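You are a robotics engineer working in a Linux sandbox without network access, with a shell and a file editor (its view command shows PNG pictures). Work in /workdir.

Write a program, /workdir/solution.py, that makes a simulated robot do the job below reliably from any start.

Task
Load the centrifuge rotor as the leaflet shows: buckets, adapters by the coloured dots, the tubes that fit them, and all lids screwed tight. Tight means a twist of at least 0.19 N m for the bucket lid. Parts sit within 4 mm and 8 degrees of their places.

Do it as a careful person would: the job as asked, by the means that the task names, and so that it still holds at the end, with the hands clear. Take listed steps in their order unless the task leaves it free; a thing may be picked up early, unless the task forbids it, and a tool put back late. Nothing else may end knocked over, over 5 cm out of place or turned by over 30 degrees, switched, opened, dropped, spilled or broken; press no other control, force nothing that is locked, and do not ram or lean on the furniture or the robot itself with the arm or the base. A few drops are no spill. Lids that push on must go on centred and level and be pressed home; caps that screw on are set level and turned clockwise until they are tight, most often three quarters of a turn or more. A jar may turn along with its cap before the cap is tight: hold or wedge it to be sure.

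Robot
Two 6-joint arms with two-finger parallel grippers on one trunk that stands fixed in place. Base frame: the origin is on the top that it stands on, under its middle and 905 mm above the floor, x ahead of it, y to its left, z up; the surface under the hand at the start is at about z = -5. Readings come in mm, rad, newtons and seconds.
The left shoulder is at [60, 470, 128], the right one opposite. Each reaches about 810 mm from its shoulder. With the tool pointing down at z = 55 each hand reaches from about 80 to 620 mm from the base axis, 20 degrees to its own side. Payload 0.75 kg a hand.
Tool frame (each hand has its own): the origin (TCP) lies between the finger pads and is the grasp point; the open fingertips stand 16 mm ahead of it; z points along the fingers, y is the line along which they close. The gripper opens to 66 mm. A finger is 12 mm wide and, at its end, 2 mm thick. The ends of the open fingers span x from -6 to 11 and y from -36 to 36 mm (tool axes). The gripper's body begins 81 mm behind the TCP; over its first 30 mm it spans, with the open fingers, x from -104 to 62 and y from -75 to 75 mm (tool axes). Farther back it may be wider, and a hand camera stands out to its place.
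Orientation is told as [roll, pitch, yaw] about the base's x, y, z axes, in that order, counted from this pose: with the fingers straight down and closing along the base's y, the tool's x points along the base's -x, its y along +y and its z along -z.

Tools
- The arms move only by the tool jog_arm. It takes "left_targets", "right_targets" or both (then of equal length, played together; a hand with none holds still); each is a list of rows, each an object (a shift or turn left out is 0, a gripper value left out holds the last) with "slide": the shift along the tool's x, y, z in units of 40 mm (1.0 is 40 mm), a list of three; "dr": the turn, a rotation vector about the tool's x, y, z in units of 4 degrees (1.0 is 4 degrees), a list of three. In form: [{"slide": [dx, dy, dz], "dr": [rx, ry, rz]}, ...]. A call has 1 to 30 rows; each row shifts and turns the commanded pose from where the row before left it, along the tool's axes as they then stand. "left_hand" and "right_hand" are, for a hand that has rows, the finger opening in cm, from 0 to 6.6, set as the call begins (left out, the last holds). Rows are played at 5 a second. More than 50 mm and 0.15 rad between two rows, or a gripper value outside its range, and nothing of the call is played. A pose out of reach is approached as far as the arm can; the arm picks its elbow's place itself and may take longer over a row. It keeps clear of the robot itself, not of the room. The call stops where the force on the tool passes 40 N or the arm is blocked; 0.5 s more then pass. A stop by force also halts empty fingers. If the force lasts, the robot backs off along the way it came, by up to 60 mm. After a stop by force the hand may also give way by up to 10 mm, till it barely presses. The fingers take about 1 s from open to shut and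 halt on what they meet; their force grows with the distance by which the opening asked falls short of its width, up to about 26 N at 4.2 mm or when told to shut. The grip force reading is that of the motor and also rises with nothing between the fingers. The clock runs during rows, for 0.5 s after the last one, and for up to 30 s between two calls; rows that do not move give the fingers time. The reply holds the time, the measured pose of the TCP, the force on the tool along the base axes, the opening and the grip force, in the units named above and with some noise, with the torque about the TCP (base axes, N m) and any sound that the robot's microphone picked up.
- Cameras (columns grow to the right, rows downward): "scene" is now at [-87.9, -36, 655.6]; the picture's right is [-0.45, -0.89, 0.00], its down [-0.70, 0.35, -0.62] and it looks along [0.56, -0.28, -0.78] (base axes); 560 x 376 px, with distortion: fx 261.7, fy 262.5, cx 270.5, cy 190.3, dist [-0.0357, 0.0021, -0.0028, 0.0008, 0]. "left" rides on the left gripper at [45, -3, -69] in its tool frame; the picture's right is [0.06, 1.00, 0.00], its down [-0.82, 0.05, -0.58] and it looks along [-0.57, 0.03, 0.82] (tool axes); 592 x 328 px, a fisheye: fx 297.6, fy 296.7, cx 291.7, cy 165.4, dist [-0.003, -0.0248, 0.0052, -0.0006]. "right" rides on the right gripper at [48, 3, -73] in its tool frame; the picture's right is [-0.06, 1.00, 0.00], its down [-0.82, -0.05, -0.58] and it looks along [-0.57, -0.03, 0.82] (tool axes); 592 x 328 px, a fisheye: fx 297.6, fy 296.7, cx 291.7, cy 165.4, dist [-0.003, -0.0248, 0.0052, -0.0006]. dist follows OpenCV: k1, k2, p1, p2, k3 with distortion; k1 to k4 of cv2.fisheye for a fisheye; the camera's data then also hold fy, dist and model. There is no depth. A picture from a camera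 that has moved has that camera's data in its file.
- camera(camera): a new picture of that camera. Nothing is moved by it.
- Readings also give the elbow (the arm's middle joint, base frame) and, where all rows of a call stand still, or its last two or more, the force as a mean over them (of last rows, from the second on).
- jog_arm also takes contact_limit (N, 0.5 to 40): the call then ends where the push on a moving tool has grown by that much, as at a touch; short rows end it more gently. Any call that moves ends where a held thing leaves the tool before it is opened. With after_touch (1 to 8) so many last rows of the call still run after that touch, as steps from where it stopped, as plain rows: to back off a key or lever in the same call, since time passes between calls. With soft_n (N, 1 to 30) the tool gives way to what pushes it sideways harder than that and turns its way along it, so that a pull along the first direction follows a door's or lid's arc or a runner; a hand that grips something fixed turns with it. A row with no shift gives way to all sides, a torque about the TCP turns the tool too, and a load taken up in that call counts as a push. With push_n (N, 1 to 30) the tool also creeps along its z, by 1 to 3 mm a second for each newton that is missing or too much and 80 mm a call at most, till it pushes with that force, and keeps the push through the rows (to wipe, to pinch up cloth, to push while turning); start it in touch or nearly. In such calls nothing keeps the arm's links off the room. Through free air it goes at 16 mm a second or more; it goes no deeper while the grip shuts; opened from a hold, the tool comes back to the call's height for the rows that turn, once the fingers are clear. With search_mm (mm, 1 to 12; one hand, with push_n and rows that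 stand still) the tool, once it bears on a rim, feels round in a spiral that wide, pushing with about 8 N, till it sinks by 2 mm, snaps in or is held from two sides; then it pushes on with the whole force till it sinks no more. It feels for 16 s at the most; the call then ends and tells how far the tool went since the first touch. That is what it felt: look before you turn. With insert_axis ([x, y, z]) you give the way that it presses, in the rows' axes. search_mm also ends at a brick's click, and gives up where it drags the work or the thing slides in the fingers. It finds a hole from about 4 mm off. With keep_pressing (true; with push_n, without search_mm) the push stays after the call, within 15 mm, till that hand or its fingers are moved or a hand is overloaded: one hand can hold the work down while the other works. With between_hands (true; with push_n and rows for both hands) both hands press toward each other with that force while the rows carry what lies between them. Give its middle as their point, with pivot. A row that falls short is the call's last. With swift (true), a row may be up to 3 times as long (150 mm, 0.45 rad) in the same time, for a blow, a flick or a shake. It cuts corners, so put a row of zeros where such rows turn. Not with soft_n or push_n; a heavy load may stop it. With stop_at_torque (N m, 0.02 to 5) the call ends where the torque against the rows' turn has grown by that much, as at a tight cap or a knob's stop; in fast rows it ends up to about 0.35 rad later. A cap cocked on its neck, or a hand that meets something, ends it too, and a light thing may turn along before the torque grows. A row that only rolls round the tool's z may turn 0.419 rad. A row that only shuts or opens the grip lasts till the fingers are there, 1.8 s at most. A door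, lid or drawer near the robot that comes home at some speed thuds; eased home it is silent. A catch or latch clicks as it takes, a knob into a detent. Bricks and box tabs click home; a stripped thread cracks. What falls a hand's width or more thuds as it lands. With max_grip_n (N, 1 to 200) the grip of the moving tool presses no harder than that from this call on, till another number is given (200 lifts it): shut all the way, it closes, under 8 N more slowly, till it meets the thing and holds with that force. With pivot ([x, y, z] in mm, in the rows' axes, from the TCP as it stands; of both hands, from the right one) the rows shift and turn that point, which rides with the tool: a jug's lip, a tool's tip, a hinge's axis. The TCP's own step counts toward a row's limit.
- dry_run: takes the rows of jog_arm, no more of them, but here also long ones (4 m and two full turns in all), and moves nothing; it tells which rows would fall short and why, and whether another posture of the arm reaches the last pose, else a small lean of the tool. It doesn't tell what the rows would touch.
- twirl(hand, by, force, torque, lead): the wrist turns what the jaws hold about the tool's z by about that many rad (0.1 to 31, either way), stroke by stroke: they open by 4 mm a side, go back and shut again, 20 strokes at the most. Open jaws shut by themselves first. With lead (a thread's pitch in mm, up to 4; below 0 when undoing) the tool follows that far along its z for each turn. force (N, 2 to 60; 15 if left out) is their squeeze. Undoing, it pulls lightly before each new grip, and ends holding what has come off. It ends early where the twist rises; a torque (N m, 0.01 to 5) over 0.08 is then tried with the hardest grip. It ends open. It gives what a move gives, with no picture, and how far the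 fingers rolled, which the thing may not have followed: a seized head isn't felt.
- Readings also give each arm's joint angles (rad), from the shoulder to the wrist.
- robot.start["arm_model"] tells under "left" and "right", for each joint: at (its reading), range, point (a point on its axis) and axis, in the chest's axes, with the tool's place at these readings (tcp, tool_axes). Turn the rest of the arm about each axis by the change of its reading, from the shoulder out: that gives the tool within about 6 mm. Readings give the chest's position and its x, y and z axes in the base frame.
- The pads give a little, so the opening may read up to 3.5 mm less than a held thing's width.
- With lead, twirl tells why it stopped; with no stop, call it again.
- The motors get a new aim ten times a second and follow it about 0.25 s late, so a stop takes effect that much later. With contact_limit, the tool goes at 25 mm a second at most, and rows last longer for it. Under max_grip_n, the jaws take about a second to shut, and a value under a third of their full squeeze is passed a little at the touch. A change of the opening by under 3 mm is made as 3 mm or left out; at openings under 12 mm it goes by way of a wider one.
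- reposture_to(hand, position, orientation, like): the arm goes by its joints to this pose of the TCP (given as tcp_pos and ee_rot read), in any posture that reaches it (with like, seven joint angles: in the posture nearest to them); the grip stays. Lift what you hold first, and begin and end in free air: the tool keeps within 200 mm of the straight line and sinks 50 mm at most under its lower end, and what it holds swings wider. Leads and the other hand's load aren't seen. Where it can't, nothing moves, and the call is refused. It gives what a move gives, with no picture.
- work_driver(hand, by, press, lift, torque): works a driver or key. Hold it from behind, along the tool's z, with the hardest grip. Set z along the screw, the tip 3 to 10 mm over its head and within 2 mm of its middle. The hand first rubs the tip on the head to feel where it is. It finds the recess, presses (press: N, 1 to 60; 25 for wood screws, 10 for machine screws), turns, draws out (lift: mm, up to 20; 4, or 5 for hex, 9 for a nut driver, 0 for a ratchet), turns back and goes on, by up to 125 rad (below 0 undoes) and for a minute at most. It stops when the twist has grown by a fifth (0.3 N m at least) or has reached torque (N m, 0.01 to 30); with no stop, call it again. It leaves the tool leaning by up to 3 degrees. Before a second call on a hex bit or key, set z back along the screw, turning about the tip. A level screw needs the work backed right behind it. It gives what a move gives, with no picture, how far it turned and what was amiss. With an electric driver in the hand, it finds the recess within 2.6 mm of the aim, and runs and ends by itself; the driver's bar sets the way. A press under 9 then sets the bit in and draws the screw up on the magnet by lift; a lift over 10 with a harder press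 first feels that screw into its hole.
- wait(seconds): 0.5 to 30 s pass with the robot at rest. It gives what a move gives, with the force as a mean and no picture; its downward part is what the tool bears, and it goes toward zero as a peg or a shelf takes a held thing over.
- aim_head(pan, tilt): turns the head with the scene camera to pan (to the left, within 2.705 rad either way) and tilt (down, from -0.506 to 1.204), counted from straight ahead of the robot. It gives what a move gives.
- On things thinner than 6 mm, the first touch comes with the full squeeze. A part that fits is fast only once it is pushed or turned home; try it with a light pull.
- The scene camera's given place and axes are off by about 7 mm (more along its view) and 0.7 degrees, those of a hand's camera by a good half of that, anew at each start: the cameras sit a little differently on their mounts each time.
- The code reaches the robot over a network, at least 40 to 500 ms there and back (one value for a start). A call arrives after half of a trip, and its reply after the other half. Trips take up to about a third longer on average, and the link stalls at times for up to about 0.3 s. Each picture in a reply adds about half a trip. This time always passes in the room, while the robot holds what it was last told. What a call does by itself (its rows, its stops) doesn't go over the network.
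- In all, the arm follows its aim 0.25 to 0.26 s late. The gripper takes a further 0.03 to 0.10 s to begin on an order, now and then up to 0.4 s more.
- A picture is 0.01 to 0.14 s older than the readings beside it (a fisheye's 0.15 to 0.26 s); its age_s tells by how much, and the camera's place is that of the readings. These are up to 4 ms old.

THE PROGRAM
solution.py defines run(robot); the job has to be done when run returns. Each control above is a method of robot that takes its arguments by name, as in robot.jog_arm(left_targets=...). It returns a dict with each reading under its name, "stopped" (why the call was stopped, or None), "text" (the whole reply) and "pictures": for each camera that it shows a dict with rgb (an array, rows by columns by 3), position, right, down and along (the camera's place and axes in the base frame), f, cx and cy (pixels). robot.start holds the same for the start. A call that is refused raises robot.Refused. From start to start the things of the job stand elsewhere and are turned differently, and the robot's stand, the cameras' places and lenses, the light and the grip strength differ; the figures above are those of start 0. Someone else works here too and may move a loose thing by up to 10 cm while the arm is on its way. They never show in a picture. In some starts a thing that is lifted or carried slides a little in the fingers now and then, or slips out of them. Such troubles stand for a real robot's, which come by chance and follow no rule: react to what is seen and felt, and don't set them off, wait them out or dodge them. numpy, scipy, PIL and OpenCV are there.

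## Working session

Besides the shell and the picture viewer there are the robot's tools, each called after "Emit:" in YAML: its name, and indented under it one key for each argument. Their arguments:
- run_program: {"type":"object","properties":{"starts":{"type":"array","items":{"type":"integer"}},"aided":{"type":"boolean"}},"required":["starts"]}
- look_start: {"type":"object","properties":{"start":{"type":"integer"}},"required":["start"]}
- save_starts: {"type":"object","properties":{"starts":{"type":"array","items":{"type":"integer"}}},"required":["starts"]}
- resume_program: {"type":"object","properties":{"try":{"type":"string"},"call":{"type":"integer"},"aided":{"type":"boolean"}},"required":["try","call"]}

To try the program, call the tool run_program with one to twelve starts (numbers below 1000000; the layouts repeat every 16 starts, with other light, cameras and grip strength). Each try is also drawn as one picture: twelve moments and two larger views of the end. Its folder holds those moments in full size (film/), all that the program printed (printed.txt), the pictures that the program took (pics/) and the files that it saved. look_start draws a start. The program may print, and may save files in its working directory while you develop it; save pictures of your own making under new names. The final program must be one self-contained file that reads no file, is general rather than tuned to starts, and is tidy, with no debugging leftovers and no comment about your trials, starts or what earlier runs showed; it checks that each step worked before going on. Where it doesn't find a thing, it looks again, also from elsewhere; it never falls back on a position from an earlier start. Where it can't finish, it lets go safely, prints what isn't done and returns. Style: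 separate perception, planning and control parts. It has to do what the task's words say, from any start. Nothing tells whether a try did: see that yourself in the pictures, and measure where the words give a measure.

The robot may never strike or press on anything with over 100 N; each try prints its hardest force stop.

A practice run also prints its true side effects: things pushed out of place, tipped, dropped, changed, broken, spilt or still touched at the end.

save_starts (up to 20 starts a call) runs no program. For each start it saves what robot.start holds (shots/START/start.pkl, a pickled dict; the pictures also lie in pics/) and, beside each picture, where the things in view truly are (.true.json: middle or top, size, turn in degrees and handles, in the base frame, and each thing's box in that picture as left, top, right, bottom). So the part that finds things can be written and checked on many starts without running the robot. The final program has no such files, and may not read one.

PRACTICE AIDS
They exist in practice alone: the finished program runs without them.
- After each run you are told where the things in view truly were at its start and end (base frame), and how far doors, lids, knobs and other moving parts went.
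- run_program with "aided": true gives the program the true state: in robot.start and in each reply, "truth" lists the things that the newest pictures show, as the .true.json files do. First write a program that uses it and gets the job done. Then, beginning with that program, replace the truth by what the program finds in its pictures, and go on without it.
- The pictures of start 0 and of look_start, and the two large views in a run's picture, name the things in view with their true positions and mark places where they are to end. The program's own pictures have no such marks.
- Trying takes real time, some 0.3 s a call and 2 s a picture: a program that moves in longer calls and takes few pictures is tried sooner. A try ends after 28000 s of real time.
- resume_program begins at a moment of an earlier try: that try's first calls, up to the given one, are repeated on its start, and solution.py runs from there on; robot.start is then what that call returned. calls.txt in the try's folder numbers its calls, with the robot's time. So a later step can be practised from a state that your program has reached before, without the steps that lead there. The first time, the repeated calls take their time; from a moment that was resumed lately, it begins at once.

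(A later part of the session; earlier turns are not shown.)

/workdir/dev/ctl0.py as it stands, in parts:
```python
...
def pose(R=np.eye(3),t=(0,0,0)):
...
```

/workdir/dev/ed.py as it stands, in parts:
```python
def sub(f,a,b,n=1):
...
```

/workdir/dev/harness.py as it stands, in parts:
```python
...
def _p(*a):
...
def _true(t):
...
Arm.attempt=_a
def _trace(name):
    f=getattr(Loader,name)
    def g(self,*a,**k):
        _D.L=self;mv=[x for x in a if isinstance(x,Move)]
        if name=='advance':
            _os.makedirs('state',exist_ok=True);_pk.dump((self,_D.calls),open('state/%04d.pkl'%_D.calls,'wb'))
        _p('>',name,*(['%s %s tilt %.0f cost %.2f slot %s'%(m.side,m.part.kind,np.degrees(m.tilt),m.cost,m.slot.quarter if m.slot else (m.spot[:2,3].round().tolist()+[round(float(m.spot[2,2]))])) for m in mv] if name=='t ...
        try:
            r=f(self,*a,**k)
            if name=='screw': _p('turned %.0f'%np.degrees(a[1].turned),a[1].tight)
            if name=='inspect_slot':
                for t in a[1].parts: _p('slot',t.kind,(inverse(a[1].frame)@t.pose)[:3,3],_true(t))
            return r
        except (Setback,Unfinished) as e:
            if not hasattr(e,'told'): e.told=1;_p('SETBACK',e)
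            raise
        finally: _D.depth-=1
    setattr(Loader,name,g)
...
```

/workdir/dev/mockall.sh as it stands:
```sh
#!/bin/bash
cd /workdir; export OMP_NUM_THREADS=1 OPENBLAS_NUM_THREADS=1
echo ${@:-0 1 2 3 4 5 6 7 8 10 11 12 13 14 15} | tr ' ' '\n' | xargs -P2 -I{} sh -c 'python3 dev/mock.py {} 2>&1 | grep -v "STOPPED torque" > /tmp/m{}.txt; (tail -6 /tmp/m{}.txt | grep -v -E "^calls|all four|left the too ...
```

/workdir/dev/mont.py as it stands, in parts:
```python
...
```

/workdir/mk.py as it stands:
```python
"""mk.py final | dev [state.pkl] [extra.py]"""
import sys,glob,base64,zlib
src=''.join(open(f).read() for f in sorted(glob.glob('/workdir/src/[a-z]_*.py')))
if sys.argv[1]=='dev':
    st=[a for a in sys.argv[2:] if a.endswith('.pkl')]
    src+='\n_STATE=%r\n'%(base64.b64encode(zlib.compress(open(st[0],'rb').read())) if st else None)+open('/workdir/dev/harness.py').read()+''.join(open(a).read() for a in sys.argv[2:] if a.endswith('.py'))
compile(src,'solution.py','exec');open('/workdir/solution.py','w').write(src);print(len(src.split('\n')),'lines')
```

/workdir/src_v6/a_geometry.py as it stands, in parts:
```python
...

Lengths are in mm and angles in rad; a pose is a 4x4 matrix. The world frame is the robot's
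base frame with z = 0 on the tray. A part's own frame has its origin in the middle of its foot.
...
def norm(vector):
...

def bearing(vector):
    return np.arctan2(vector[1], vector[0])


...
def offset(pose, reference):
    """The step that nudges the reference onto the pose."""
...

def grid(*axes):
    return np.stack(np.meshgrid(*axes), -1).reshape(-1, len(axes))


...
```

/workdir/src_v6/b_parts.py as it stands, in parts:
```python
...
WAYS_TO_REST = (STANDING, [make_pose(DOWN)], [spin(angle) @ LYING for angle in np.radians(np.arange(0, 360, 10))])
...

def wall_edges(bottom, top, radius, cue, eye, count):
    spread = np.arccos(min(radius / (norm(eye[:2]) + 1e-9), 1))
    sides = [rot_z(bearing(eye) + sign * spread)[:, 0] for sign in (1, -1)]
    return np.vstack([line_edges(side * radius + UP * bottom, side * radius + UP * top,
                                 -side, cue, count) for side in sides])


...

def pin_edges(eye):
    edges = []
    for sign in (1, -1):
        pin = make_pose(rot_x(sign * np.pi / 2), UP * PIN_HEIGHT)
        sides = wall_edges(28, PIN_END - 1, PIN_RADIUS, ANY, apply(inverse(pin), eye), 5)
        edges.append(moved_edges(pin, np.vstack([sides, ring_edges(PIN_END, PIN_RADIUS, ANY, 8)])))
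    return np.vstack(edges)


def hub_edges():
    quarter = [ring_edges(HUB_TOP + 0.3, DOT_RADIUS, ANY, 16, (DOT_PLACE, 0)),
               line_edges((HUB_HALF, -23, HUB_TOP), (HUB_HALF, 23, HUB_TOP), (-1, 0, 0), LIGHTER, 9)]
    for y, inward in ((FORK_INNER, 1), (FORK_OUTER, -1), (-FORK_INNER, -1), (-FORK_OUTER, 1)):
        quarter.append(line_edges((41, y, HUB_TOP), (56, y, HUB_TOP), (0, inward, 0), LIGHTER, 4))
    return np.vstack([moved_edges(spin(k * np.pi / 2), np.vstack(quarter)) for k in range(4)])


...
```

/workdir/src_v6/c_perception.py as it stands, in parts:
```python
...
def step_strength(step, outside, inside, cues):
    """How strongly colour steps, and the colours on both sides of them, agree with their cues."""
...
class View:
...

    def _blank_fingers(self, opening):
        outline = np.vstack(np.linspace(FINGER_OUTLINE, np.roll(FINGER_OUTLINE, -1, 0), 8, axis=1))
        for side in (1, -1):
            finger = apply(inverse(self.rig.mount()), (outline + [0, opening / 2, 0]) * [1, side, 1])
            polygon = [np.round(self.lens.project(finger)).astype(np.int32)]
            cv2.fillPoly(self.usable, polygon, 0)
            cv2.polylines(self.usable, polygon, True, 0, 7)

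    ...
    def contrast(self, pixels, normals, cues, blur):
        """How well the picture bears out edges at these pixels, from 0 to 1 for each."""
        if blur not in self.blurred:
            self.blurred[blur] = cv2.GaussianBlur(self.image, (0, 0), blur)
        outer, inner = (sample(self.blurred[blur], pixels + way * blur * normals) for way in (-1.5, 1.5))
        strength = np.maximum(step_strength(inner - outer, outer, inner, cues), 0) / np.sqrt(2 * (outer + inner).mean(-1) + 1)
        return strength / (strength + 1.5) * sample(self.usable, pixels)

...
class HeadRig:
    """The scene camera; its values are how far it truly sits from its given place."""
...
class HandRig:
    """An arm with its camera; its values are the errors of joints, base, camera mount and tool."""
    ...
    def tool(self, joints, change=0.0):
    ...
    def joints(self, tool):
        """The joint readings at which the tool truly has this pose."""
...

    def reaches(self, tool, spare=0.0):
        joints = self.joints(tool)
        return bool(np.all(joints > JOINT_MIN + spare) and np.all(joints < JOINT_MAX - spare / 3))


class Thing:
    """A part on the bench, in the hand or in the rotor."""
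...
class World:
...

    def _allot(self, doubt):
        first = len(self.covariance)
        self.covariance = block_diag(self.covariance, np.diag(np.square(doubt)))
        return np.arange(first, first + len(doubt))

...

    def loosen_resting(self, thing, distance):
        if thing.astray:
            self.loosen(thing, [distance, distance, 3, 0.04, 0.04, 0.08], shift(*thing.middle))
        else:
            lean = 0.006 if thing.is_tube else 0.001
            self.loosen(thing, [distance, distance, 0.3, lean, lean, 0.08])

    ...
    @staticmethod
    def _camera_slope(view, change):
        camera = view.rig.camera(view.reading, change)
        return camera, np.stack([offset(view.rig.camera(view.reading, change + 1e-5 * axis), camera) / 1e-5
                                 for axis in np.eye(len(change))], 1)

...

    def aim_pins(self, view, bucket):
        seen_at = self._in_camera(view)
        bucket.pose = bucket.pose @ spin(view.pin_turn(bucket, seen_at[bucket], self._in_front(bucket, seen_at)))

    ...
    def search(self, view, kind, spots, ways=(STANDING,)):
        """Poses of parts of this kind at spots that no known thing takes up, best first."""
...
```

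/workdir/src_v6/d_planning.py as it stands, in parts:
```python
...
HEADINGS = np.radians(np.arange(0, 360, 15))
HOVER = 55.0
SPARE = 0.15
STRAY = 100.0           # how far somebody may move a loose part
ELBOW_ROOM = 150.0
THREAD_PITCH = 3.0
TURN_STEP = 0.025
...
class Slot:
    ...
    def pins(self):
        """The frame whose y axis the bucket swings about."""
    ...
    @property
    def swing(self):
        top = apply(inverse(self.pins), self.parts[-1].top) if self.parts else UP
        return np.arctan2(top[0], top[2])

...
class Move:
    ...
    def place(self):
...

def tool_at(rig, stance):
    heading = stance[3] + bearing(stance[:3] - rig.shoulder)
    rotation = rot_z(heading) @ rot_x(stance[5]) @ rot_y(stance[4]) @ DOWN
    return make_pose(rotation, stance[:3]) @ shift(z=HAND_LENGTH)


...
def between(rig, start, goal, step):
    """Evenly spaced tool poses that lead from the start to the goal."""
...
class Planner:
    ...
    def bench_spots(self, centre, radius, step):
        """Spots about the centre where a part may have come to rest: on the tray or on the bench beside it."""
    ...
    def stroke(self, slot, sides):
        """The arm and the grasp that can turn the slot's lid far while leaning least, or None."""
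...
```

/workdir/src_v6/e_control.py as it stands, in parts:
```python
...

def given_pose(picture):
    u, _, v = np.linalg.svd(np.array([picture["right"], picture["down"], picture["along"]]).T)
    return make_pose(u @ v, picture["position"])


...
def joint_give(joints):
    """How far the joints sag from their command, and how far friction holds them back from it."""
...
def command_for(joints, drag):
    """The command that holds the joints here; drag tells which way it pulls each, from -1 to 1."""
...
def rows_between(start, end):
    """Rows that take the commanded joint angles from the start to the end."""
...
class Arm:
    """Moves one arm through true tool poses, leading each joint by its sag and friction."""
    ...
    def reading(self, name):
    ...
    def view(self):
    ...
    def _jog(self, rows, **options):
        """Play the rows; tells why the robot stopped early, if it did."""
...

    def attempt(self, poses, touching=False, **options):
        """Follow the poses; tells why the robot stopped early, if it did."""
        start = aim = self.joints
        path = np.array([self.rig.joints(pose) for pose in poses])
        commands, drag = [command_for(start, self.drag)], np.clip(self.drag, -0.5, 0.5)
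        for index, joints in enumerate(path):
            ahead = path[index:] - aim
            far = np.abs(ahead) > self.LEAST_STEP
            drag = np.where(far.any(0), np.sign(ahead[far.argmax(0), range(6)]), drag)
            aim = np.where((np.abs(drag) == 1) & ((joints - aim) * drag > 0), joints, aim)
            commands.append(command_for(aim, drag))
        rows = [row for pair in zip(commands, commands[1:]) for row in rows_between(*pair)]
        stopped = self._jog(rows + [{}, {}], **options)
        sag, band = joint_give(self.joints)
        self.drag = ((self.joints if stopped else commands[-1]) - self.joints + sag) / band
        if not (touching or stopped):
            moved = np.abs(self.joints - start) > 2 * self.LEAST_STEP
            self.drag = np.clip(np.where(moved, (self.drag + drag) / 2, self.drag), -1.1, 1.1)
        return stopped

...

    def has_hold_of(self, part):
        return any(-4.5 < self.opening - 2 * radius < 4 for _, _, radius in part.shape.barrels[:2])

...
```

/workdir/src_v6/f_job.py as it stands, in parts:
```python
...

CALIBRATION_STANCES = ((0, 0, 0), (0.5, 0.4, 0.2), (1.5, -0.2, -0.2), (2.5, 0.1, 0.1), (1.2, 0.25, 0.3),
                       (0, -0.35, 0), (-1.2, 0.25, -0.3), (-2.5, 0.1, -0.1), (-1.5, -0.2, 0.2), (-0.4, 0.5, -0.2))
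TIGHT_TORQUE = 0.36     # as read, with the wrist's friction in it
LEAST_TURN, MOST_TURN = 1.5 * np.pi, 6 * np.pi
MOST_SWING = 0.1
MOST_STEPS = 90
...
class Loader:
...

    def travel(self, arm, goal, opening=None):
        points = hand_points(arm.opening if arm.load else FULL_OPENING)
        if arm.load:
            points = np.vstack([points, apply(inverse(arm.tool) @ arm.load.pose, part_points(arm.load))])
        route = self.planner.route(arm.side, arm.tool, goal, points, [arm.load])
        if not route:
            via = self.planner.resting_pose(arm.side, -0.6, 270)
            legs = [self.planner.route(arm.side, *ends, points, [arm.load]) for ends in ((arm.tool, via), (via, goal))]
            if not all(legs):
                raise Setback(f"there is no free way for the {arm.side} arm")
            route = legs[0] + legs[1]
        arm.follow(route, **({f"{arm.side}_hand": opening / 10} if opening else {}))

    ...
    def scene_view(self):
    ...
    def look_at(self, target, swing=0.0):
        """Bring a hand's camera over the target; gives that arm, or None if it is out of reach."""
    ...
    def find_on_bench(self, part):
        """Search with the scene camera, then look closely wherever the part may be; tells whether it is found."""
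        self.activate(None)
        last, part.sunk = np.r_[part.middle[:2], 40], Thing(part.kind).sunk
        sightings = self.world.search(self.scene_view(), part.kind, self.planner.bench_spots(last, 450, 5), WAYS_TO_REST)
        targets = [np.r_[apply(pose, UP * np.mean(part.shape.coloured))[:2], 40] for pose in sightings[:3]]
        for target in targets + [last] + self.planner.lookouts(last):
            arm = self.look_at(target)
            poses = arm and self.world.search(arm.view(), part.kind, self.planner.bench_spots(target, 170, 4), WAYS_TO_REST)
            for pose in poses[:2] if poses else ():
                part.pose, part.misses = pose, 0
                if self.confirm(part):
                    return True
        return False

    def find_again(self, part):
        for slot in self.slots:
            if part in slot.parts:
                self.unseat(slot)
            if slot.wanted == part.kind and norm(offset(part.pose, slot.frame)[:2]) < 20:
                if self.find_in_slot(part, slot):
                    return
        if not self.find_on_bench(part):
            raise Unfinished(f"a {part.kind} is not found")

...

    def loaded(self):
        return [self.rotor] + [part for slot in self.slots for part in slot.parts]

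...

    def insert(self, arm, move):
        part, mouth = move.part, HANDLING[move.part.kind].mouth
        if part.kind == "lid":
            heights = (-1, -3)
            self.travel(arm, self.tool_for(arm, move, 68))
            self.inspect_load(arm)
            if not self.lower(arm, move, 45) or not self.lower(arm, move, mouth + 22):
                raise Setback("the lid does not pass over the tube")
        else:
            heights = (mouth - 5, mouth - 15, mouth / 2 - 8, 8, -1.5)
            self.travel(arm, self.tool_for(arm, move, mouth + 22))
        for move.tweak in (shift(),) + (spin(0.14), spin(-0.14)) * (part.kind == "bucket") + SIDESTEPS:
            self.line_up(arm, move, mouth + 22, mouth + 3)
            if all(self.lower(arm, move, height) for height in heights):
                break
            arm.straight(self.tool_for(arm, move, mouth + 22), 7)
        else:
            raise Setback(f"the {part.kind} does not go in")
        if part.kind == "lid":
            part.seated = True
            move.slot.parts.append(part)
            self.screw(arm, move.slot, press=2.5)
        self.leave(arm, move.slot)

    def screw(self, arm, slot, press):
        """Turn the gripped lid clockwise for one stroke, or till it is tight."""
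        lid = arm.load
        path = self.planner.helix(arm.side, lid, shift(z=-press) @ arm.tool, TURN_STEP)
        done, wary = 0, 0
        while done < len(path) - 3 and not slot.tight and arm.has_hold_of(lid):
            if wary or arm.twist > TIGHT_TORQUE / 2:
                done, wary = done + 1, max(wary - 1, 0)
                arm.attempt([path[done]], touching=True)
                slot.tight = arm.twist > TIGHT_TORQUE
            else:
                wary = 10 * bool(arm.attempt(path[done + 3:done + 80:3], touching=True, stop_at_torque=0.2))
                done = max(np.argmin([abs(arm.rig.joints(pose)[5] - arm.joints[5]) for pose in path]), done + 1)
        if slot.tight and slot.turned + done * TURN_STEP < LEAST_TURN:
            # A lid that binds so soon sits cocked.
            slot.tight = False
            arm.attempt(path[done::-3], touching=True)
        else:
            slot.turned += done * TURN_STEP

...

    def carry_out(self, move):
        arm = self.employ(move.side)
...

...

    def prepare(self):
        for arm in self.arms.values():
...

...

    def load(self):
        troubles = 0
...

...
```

View /workdir/runs/023_start77/film.png

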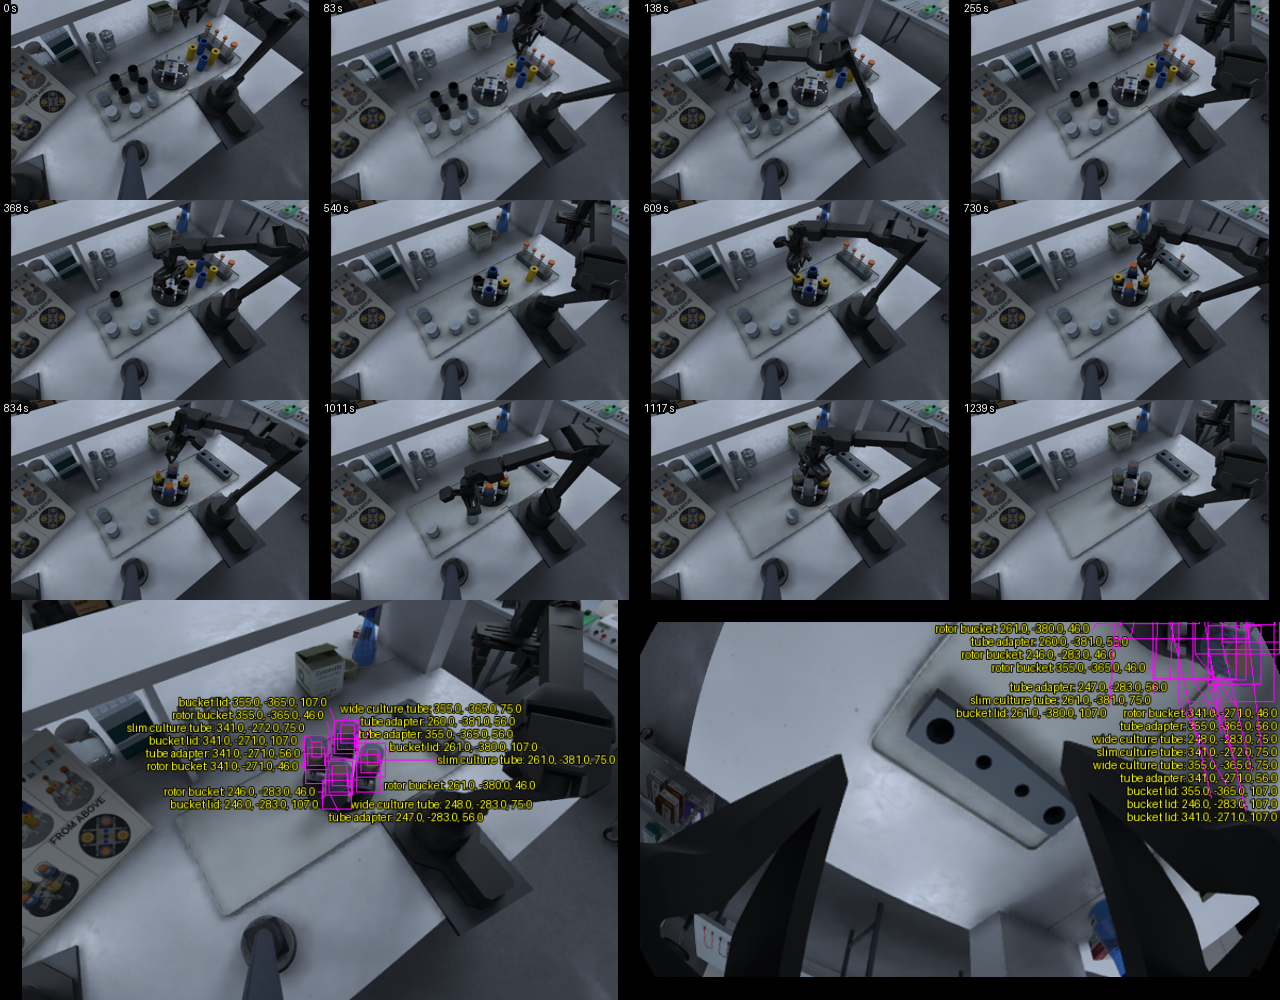

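```bash
cd /workdir && cat > dev/t_rise.py <<'E'
exec(open('/workdir/dev/lib.py').read())
np.set_printoptions(precision=3)
log=pickle.load(open(f'/workdir/runs/{sys.argv[1]}/log.pkl','rb'));lo,hi=map(int,sys.argv[2:4])
for e in log:
    if lo<=e[0]<=hi:
        if e[1]=='ctl': print('   ctl aim',e[3][-1],'got',e[4],'drag',e[5].round(1))
        elif e[1]=='jog_arm':
            h='left' if 'left_targets' in e[2] else 'right';rows=e[2][h+'_targets']
            print(e[0],len(rows),'rows; sum slide',sum(np.array(r.get('slide',[0,0,0]))*40 for r in rows),'dr',sum(np.array(r.get('dr',[0,0,0]))*4 for r in rows),e[3][h+'_tcp_pos'],e[3][h+'_joint angles'],[l for l in e[3]['text'].split('\n') if not l.startswith(('left_','right_','chest','head','time'))])
E
python3 dev/t_rise.py 023_start69 499 506; sed -n '/^ 503 .*turned/,+14p' runs/023_start69/trace.txt | sed -E 's/ +/ /g' | cut -c1-170
```

```text
499 28 rows; sum slide [-1.407  0.215 25.543] dr [ -1.438  -2.261 111.957] [372.2, 7.1, 125.1] [1.004, 0.904, 0.0, 0.471, -0.037, 1.751, -0.745] ["right joints allow a turn about the tool's z of: [3.665, -2.269]"]
   ctl aim [ 1.004  0.889  0.504 -0.035  1.729 -0.747] got [ 1.004  0.904  0.473 -0.036  1.749 -0.745] drag [ 0.4  0.4  3.2  0.5 -3.5  0.5]
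500 28 rows; sum slide [  2.016  -1.043 -21.736] dr [  1.016  -2.022 111.977] [371.4, 7.1, 124.7] [1.002, 0.901, 0.0, 0.48, -0.026, 1.747, 0.459] ["right joints allow a turn about the tool's z of: [2.443, -3.491]", 'stopped in row 18 (right hand): the torque grew by the amount asked; the commanded pose is now the measured one']
   ctl aim [ 1.003  0.881  0.524 -0.029  1.715  1.203] got [ 1.002  0.905  0.473 -0.027  1.751  0.461] drag [0.  1.2 0.9 0.  0.  0. ]
501 3 rows; sum slide [ -1.182  -1.718 -29.402] dr [-1.353 -3.422  1.275] [371.0, 6.3, 125.6] [1.002, 0.876, 0.0, 0.524, -0.028, 1.719, 0.461] ["right joints allow a turn about the tool's z of: [2.443, -3.491]"]
   ctl aim [ 1.003  0.885  0.514 -0.03   1.723  0.478] got [ 1.003  0.877  0.522 -0.029  1.72   0.462] drag [-0.2 -0.7 -0.  -1.3 -0.4  5.7]
502 3 rows; sum slide [ 1.223  0.792 22.809] dr [1.004 2.15  1.35 ] [371.4, 6.9, 136.1] [1.002, 0.878, 0.0, 0.487, -0.03, 1.742, 0.499] ["right joints allow a turn about the tool's z of: [2.443, -3.491]"]
   ctl aim [ 1.003  0.885  0.515 -0.03   1.722  0.503] got [ 1.003  0.879  0.483 -0.03   1.744  0.499] drag [-0.3  1.2  3.2 -0.3 -4.1  2.1]
503 3 rows; sum slide [ 0.594 -0.186  4.456] dr [0.183 0.313 1.406] [371.8, 6.4, 134.5] [1.002, 0.873, 0.0, 0.501, -0.03, 1.733, 0.503] ["right joints allow a turn about the tool's z of: [2.443, -3.491]"]
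   ctl aim [ 1.003  0.885  0.515 -0.03   1.722  0.528] got [ 1.002  0.874  0.499 -0.03   1.734  0.502] drag [ 0.1  1.5  3.1 -0.3 -3.7  8.5]
504 1 rows; sum slide [0 0 0] dr [0 0 0] [371.5, 6.0, 131.1] [1.002, 0.873, 0.0, 0.511, -0.03, 1.726, 0.534] ["right joints allow a turn about the tool's z of: [2.443, -3.491]"]
505 9 rows; sum slide [ -4.328  -0.331 -87.404] dr [-4.435 -7.241 -1.249] [370.1, 4.5, 202.5] [1.002, 0.784, 0.0, 0.442, -0.026, 1.763, 0.508] ["right joints allow a turn about the tool's z of: [2.443, -3.491]"]
   ctl aim [ 1.001  0.805  0.489 -0.029  1.735  0.535] got [ 1.001  0.781  0.448 -0.026  1.758  0.508] drag [ 0.2 -0.5  1.1 -1.1 -1.1  1.1]
 503 turned 546 True
 505 go r 6 [376.6 4.1 205.7] err [-1.4 -1.1 25.8] [ 2.1 -1.3 1.6] q6 29 F [-2.8 -1.9 -6.6] Tz -0.02 w 66.1
 505 > inspect_slot
 506 obs 166 ro 1.00 wi 0.95 li 0.76 li 0.86 li 0.85 li* 0.53 sag [ 0.1 -0. 0.1]
 506 lid moved [-0. -0.1 0. ] [ 0.5 -0.8 -0. ] at [378.2 6. 81.4] 
 506 slot bucket [-1. 0.6 12. ] 
 506 slot yellow adapter [-0.3 1.1 15.8] 
 506 slot slim tube [ 0.2 1.1 21.9] 
 506 slot lid [-0.3 0.2 81. ] 
 506 > advance t=1067 wall 1199
 507 obs 167 ro 0.83 bl 0.04 bl 0.14 ye 0.74 wi 0.75 wi 0.52 sl 0.46 bu 0.08 bu 0.06 bu 0.27 li 0.83 li 0.84 li 0.74 li 0.51 sag []
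 508 go r 23 [ 243.1 -416.7 295.6] err [ 1.6 -2.8 0.6] [0.3 0. 0.4] q6 0 F [4.7 3.1 3.2] Tz 0.00 w 66.1
 509 go r 11 [ 207.1 -593.8 293.6] err [ 1.8 -1.4 -1.4] [ 0.1 0.2 -0.2] q6 -0 F [-4.3 5.1 -6.1] Tz 0.04 w 66.1
 509 > take left lid tilt 0 cost 1.22 slot [222.0, 58.0, 1]
 510 go l 20 [348.2 315.1 107.5] err [-3.9 -2.2 -0.6] [ 0.2 0.4 -0.3] q6 1 F [ 1.6 -0.2 5.9] Tz -0.01 w 66.1
```

```bash
cd /workdir && cat > dev/t_rise2.py <<'E'
import re,glob,numpy as np
R=[]
for f in sorted(glob.glob('/workdir/runs/0[12]*_start*/trace.txt')):
    if f.split('/')[3]<'017': continue
    on=False
    for l in open(f):
        if '> screw' in l: on=True
        elif 'turned' in l or 'SETBACK' in l: on=False
        elif on and (m:=re.search(r'^\s*(\d+)\s+go . (\d+) .*err \[([^\]]*)\]',l)):
            e=np.array(m[3].split(),float);R.append((f.split('/')[3],int(m[1]),int(m[2]),e))
print(len(R))
for r in sorted(R,key=lambda r:-r[3][2])[:14]: print(r)
print()
for r in sorted(R,key=lambda r:-np.linalg.norm(r[3][:2]))[:8]: print(r)
E
python3 dev/t_rise2.py
```

```text
1845
('023_start69', 502, 1, array([ 0. ,  0.1, 12.4]))
('023_start69', 503, 1, array([ 0.4, -0.4, 10.8]))
('018_start8', 584, 1, array([-0.2, -0.5,  7.2]))
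('019_start58', 536, 26, array([-0.2, -0.2,  7. ]))
('019_start56', 456, 1, array([-0.3, -1.3,  6.9]))
('019_start56', 457, 1, array([-0.3, -1.4,  6.9]))
('019_start56', 458, 1, array([-0.3, -1.4,  6.9]))
('019_start56', 459, 1, array([-0.4, -1.4,  6.8]))
('019_start56', 460, 1, array([-0.4, -1.4,  6.8]))
('019_start56', 461, 1, array([-0.4, -1.4,  6.8]))
('019_start54', 463, 1, array([ 0.3, -0.4,  6.4]))
('019_start54', 464, 1, array([ 0.3, -0.2,  6.3]))
('017_start38', 427, 1, array([ 0.8, -0.2,  6. ]))
('017_start38', 428, 1, array([ 0.8, -0.1,  6. ]))

('021_start10', 673, 10, array([5.1, 2. , 0.6]))
('021_start10', 672, 26, array([4.9, 2.2, 0.7]))
('021_start10', 671, 26, array([4.8, 1.3, 0.6]))
('017_start28', 568, 24, array([-3.6,  0.5,  1.6]))
('023_start64', 411, 26, array([-3.6, -0. ,  0.9]))
('023_start69', 556, 26, array([-3.5,  0.8,  1.9]))
('018_start8', 706, 24, array([-2.4, -2.6,  3.3]))
('017_start28', 567, 26, array([-3. ,  0.1,  1.3]))
```

```bash
cd /workdir && cat > /tmp/e1.py <<'E'
exec(open('/workdir/dev/ed.py').read())
sub('e','''    def attempt(self, poses''','''    def _command(self, commands, **options):
        """Take the commanded joint angles through these; tells why the robot stopped early, if it did."""
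        rows = [row for pair in zip(commands, commands[1:]) for row in rows_between(*pair)]
        stopped = self._jog(rows + [{}, {}], **options)
        sag, band = joint_give(self.joints)
        self.drag = ((self.joints if stopped else commands[-1]) - self.joints + sag) / band
        return stopped

    def creep(self, start, end):
        """Add the small step between two poses to the command, without jolting the joints by a new lead."""
        command = command_for(self.joints, self.drag)
        self._command([command, command + self.rig.joints(end) - self.rig.joints(start)])

    def attempt(self, poses''')
sub('e','''        rows = [row for pair in zip(commands, commands[1:]) for row in rows_between(*pair)]
        stopped = self._jog(rows + [{}, {}], **options)
        sag, band = joint_give(self.joints)
        self.drag = ((self.joints if stopped else commands[-1]) - self.joints + sag) / band
        if not (touching''','''        stopped = self._command(commands, **options)
        if not (touching''')
sub('f','''                arm.attempt([path[done]], touching=True)
''','''                arm.creep(path[done - 1], path[done])
''')
sub('/workdir/dev/harness.py','''def _trace(name):''','''_cr=Arm.creep
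def _k(self,a,b):
    _cr(self,a,b);e=offset(self.tool,b)
    _p('go',self.side[0],1,self.tool[:3,3],'err',e[:3],np.degrees(e[3:]),'q6 %.0f'%np.degrees(self.joints[5]),'F',self.reading('wrist_force'),'Tz %.2f w %.1f'%(self.twist,self.opening),'foot %.1f'%self.load.pose[2,3],_true(self.load))
Arm.creep=_k
def _trace(name):''')
E
python3 /tmp/e1.py && python3 mk.py dev && dev/mockall.sh 0 5 | cut -c1-100; ls runs/023_start69/state | tail -12; grep -E "> (take|tighten)" runs/023_start69/trace.txt | tail -11
```

```text
2205 lines
start 0 robot s 905 cpu 23 in rotor 16 turns [9.27, 9.27, 9.27, 9.27]
r:bu0>2 r:bu0>0 r:bu0>1 r:bu10>3 r:bl0>0 r:bl0>2 r:ye0>3 r:ye0>1 r:wi0>0 r:wi0>2 r:sl0>3 r:sl0>1 r:l
start 5 robot s 1055 cpu 45 in rotor 16 turns [9.27, 9.27, 9.27, 9.27]
r:bu25>T1 r:bu10>0 l:bu0>T1 r:bu20>3 l:bu25>2 l:bu0>1 r:bl15>0 r:bl0>2 r:ye0>1 r:ye0>3 r:wi20>0 r:sl
0453.pkl
0464.pkl
0475.pkl
0488.pkl
0506.pkl
0524.pkl
0547.pkl
0562.pkl
0595.pkl
0610.pkl
0628.pkl
0656.pkl
 465    > tighten
 476    > tighten
 489    > tighten
 509    > take left lid tilt 0 cost 1.22 slot [222.0, 58.0, 1]
 525    > take left lid tilt 5 cost 0.13 slot 2
 548    > tighten
 566    > take right lid tilt 0 cost 0.24 slot 3
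 596    > tighten
 613    > take left lid tilt 10 cost 2.22 slot [222.0, 58.0, 1]
 631    > take right lid tilt 15 cost 1.13 slot 0
 657    > tighten
```

```bash
cd /workdir && python3 mk.py final && awk 'length>120 {print FILENAME":"FNR": "length}' src/*.py; awk 'length>110' src/*.py | wc -l; python3 -m pyflakes solution.py 2>&1 | head; python3 - <<'E'
import ast,re
s=open('/workdir/solution.py').read();t=ast.parse(s)
names=[]
for n in ast.walk(t):
    if isinstance(n,(ast.FunctionDef,ast.ClassDef)): names.append(n.name)
for n in t.body:
    if isinstance(n,ast.Assign): names+=[x.id for tg in n.targets for x in ast.walk(tg) if isinstance(x,ast.Name)]
print('unused',[n for n in names if len(re.findall(r'\b'+n+r'\b',s))<2])
print('nodoc',[(n.name,n.end_lineno-n.lineno) for n in ast.walk(t) if isinstance(n,(ast.FunctionDef,ast.ClassDef)) and not ast.get_docstring(n) and n.name!='__init__'])
E
```

```text
2110 lines
src/c_perception.py:157: 126
src/f_job.py:221: 121
src/f_job.py:225: 124
33
python3.13: No module named pyflakes
unused ['run']
nodoc [('norm', 1), ('unit', 2), ('wrap', 1), ('bearing', 1), ('rot_x', 2), ('rot_y', 2), ('rot_z', 2), ('make_pose', 3), ('shift', 1), ('spin', 1), ('inverse', 1), ('apply', 1), ('grid', 1), ('spots_around', 1), ('adapter_shape', 3), ('tube_shape', 5), ('line_edges', 2), ('wall_edges', 4), ('moved_edges', 3), ('pin_edges', 6), ('hub_edges', 5), ('ramp', 1), ('tool_at', 3), ('given_pose', 2), ('run', 10), ('radius', 1), ('slab', 2), ('disc', 4), ('project', 15), ('support', 1), ('_blank_fingers', 6), ('camera', 1), ('mount', 1), ('tool', 3), ('camera', 1), ('reaches', 2), ('lost', 1), ('lose', 1), ('top', 1), ('middle', 1), ('_allot', 3), ('_forget', 2), ('of_kind', 1), ('add', 3), ('loosen_resting', 5), ('_camera_slope', 3), ('_outlines',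 3), ('_count_misses', 5), ('move', 2), ('aim_pins', 2), ('frame', 1), ('swing', 2), ('place', 1), ('call', 6), ('picture', 1), ('reading', 1), ('_read_tool', 2), ('joints', 1), ('tool', 1), ('opening', 1), ('view', 1), ('follow', 3), ('grip', 1), ('has_hold_of', 1), ('release', 3), ('back_off', 1), ('rotor', 1), ('travel', 11), ('park', 2), ('head_view', 2), ('scene_view', 5), ('find_again', 8), ('let_go', 2), ('loaded', 1), ('insert', 22), ('carry_out', 5), ('prepare', 6), ('load', 14), ('look', 2), ('score', 10), ('cone', 3), ('level_fit', 2), ('vacant', 3)]
```

```bash
cd /workdir && cat > /tmp/e2.py <<'E'
exec(open('/workdir/dev/ed.py').read())
import re
def doc(f,head,text):
    ind=re.match(' *',head)[0]+'    '
    sub(f,head+'\n',head+'\n'+ind+'"""'+text+'"""\n')
sub('a','''Lengths are in mm and angles''','''Perception fits the parts' outlines to the pictures and keeps one estimate of where the parts,
the arms and the cameras truly are. Planning chooses arms, grasps and routes from that estimate.
Control moves an arm along them. The job puts these together, checks each step and recovers.

Lengths are in mm and angles''')
doc('a','def bearing(vector):','The direction of a vector as seen from above.')
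doc('a','def grid(*axes):','All combinations of the values, one to a row.')
doc('b','def wall_edges(bottom, top, radius, cue, eye, count):',"The two lines along which the eye sees a cylinder's wall end.")
doc('b','def pin_edges(eye):','The edges of the two pins that a bucket hangs by.')
doc('b','def hub_edges():',"The edges of the rotor's dots, hub and forks.")
doc('c','    def _blank_fingers(self, opening):','Leave out the part of the picture that the fingers cover.')
doc('c','    def reaches(self, tool, spare=0.0):',"Whether the arm gets to this pose with so much of its joints' ranges to spare.")
doc('c','    def _allot(self, doubt):','Make room in the estimate for values with these standard deviations; gives their indices.')
doc('c','    def loosen_resting(self, thing, distance):','Trust a resting thing only to be within about this distance of its place.')
doc('c','    def _camera_slope(view, change):',"The camera's pose, and its derivative by the rig's values.")
doc('c','    def aim_pins(self, view, bucket):','Turn the bucket about its axis to where the picture shows its pins.')
sub('c','''        strength = np.maximum(step_strength(inner - outer, outer, inner, cues), 0) / np.sqrt(2 * (outer + inner).mean(-1) + 1)
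''','''        noise = np.sqrt(2 * (outer + inner).mean(-1) + 1)
        strength = np.maximum(step_strength(inner - outer, outer, inner, cues), 0) / noise
''')
s=open('/workdir/src/c_perception.py').read();s=re.sub(r'\bslots\b','indices',s);open('/workdir/src/c_perception.py','w').write(s)
doc('d','def tool_at(rig, stance):',"The tool's pose in this stance.")
doc('d','    def swing(self):','How far the bucket is swung from upright.')
sub('d','''HOVER = 55.0
SPARE = 0.15
''','''HOVER = 55.0            # how far short of a grasp the hand stops to look
SPARE = 0.15            # how much of the joints' ranges a planned grasp leaves unused
''')
sub('d','''ELBOW_ROOM = 150.0
''','''ELBOW_ROOM = 150.0      # that the hand needs about a fallen part
''')
doc('e','def given_pose(picture):',"The camera's pose as the robot gives it.")
doc('e','    def has_hold_of(self, part):',"Whether the fingers stand as far apart as the part is wide.")
doc('f','    def travel(self, arm, goal, opening=None):','Take the hand and its load to the goal, over all that is in between.')
doc('f','    def find_again(self, part):','Seek a lost part, first in the slot that it was last over, then all about.')
doc('f','    def insert(self, arm, move):','Put the load into its slot; a lid also gets its first stroke.')
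doc('f','    def carry_out(self, move):','Do the move; it counts as a failure unless it comes to its end.')
doc('f','    def prepare(self):',"Clear the scene camera's view, find the things and calibrate both arms.")
doc('f','    def load(self):','Go on step by step till all is done, recovering from setbacks.')
doc('f','    def loaded(self):','The rotor and all that is in it.')
sub('f','''        sightings = self.world.search(self.scene_view(), part.kind, self.planner.bench_spots(last, 450, 5), WAYS_TO_REST)
''','''        spots = self.planner.bench_spots(last, 450, 5)
        sightings = self.world.search(self.scene_view(), part.kind, spots, WAYS_TO_REST)
''')
sub('f','''            arm = self.look_at(target)
            poses = arm and self.world.search(arm.view(), part.kind, self.planner.bench_spots(target, 170, 4), WAYS_TO_REST)
            for pose in poses[:2] if poses else ():
''','''            arm, spots = self.look_at(target), self.planner.bench_spots(target, 170, 4)
            if arm is None:
                continue
            for pose in self.world.search(arm.view(), part.kind, spots, WAYS_TO_REST)[:2]:
''')
sub('f','''CALIBRATION_STANCES = (''','''# The hand's swing, tilt and lean for each picture of the calibration.
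CALIBRATION_STANCES = (''')
sub('f','''TIGHT_TORQUE = 0.36     # as read, with the wrist's friction in it
''','''TIGHT_TORQUE = 0.36     # N m as read: the 0.19 that is asked for, the wrist's friction and a margin
''')
sub('f','''LEAST_TURN, MOST_TURN = 1.5 * np.pi, 6 * np.pi
''','''LEAST_TURN, MOST_TURN = 1.5 * np.pi, 6 * np.pi      # between which a lid that is on its thread gets tight
''')
E
python3 /tmp/e2.py && awk 'length>120 {print FILENAME":"FNR": "length}' src/*.py; grep -n "indices" src/*.py | cut -c1-170; grep -n "\.slots" dev/*.py | grep -v "L\.slots" | cut -c1-100; sed -n 28,40p dev/lib.py
```

```text
src/c_perception.py:109:        rows, columns = np.indices(image.shape[:2])
src/c_perception.py:292:        self.indices = None
src/c_perception.py:307:        self.indices = None
src/c_perception.py:341:    def __init__(self, kind, pose=None, indices=None):
src/c_perception.py:342:        self.kind, self.shape, self.pose, self.indices = kind, SHAPES[kind], pose, indices
src/c_perception.py:375:            rig.indices = self._allot(rig.DOUBT)
src/c_perception.py:378:        """Make room in the estimate for values with these standard deviations; gives their indices."""
src/c_perception.py:383:    def _forget(self, indices, covariance):
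src/c_perception.py:384:        self.covariance[indices] = self.covariance[:, indices] = 0
src/c_perception.py:385:        self.covariance[np.ix_(indices, indices)] = covariance
src/c_perception.py:398:        indices = np.concatenate([thing.indices for thing in things])
src/c_perception.py:401:        self.covariance[np.ix_(indices, indices)] += spread @ spread.T
src/c_perception.py:405:        self._forget(thing.indices, 0)
src/c_perception.py:419:        back = inverse(view.rig.camera(view.reading, change[view.rig.indices]))
src/c_perception.py:421:        return {thing: (riding if thing.held else back) @ nudged(thing.pose, change[thing.indices])
src/c_perception.py:456:        doubt = slope @ self.covariance[np.ix_(rig.indices, rig.indices)] @ slope.T
src/c_perception.py:463:            doubt = into_camera @ self.covariance[np.ix_(thing.indices, thing.indices)] @ into_camera.T
src/c_perception.py:474:        camera, slope = self._camera_slope(view, change[rig.indices])
src/c_perception.py:480:            indices = np.r_[rig.indices, thing.indices]
src/c_perception.py:481:            miss = offset(expected[thing], seen_at[thing]) - rows @ change[indices]
src/c_perception.py:482:            information[np.ix_(indices, indices)] += rows.T @ weight @ rows
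src/c_perception.py:483:            pull[indices] += rows.T @ (towards - weight @ miss)
src/c_perception.py:490:        self.covariance[rig.indices, rig.indices] += rig.DRIFT ** 2
src/c_perception.py:494:            self._forget(rig.indices[rig.SAG], np.diag(rig.DOUBT[rig.SAG] ** 2))
src/c_perception.py:510:            rig.values += change[rig.indices]
    w,args,sought,truth=pickle.load(open(f'/workdir/runs/{run}/obs/%03d.pkl'%n,'rb'))
    for t in w.things:
        t.shape=SHAPES[t.kind];t.is_tube=t.kind.endswith('tube')
        if not hasattr(t,'sunk'): t.sunk=0 if t.held else HANDLING[t.kind].mouth if t.seated else 36*t.is_tube
    return w,View(*args),sought,truth
def plain(view,scale=1.6,gamma=.7): return cv2.resize((255*(np.clip(view.image,0,255)/255.)**gamma).astype(np.uint8),None,fx=scale,fy=scale,interpolation=cv2.INTER_CUBIC)
def save(a,name='/tmp/o.png'): cv2.imwrite(name,a[...,::-1])
def hits(view,world,things,scale=3,gamma=.7):
    a=plain(view,scale,gamma);s=world._in_camera(view,np.zeros(len(world.covariance)))
    for t,o in world._outlines(view,s,things).items():
        d,w=view.nearest_edges(o,2)
        for p,dd,ww in zip(o.pixels,d,w):
            k=ww*(abs(dd)<1.3);cv2.circle(a,tuple(np.round(((p+.5)*scale-.5)*16).astype(int).tolist()),22,(int(255*(1-k)),int(255*k),int(255*(ww<.5))),-1,cv2.LINE_AA,4)
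```

```bash
cd /workdir && cat >> dev/lib.py <<'E'
def _old(self,d):
    self.__dict__.update(d)
    if 'slots' in d: self.indices=d['slots']
Thing.__setstate__=HeadRig.__setstate__=HandRig.__setstate__=_old
E
python3 mk.py dev && dev/mockall.sh 0 8 6 7_bus_yel3 | cut -c1-100; cp -r src src_v7
```

```text
2235 lines
start 0 robot s 905 cpu 22 in rotor 16 turns [9.27, 9.27, 9.27, 9.27]
r:bu0>2 r:bu0>0 r:bu0>1 r:bu10>3 r:bl0>0 r:bl0>2 r:ye0>3 r:ye0>1 r:wi0>0 r:wi0>2 r:sl0>3 r:sl0>1 r:l
start 8 robot s 1038 cpu 29 in rotor 16 turns [9.27, 9.27, 9.27, 9.27]
r:bu20>3 l:bu0>T1 r:bu15>2 l:bu10>0 l:bu0>1 r:bl10>0 r:ye0>1 r:ye0>3 r:bl0>2 r:wi15>0 r:sl5>1 r:wi0>
start 6 robot s 991 cpu 17 in rotor 16 turns [9.27, 9.27, 9.27, 9.27]
l:bu5>3 l:bu0>2 l:bu0>0 l:bu0>1 r:ye0>T1 l:bl15>0 r:ye10>3 r:ye0>T1 l:ye0>1 r:bl0>2 r:wi35>0 r:sl30>
start 7_bus_yel3 robot s 1047 cpu 23 in rotor 16 turns [9.27, 9.27, 9.27, 9.27]
r:bu0>2 r:bu0>2 r:bu0>0 r:bu0>1 r:bu10>3 r:bl0>0 r:bl0>2 r:ye0>1 r:ye45>T1 r:ye0>1 r:ye0>3 r:wi0>0 r
```

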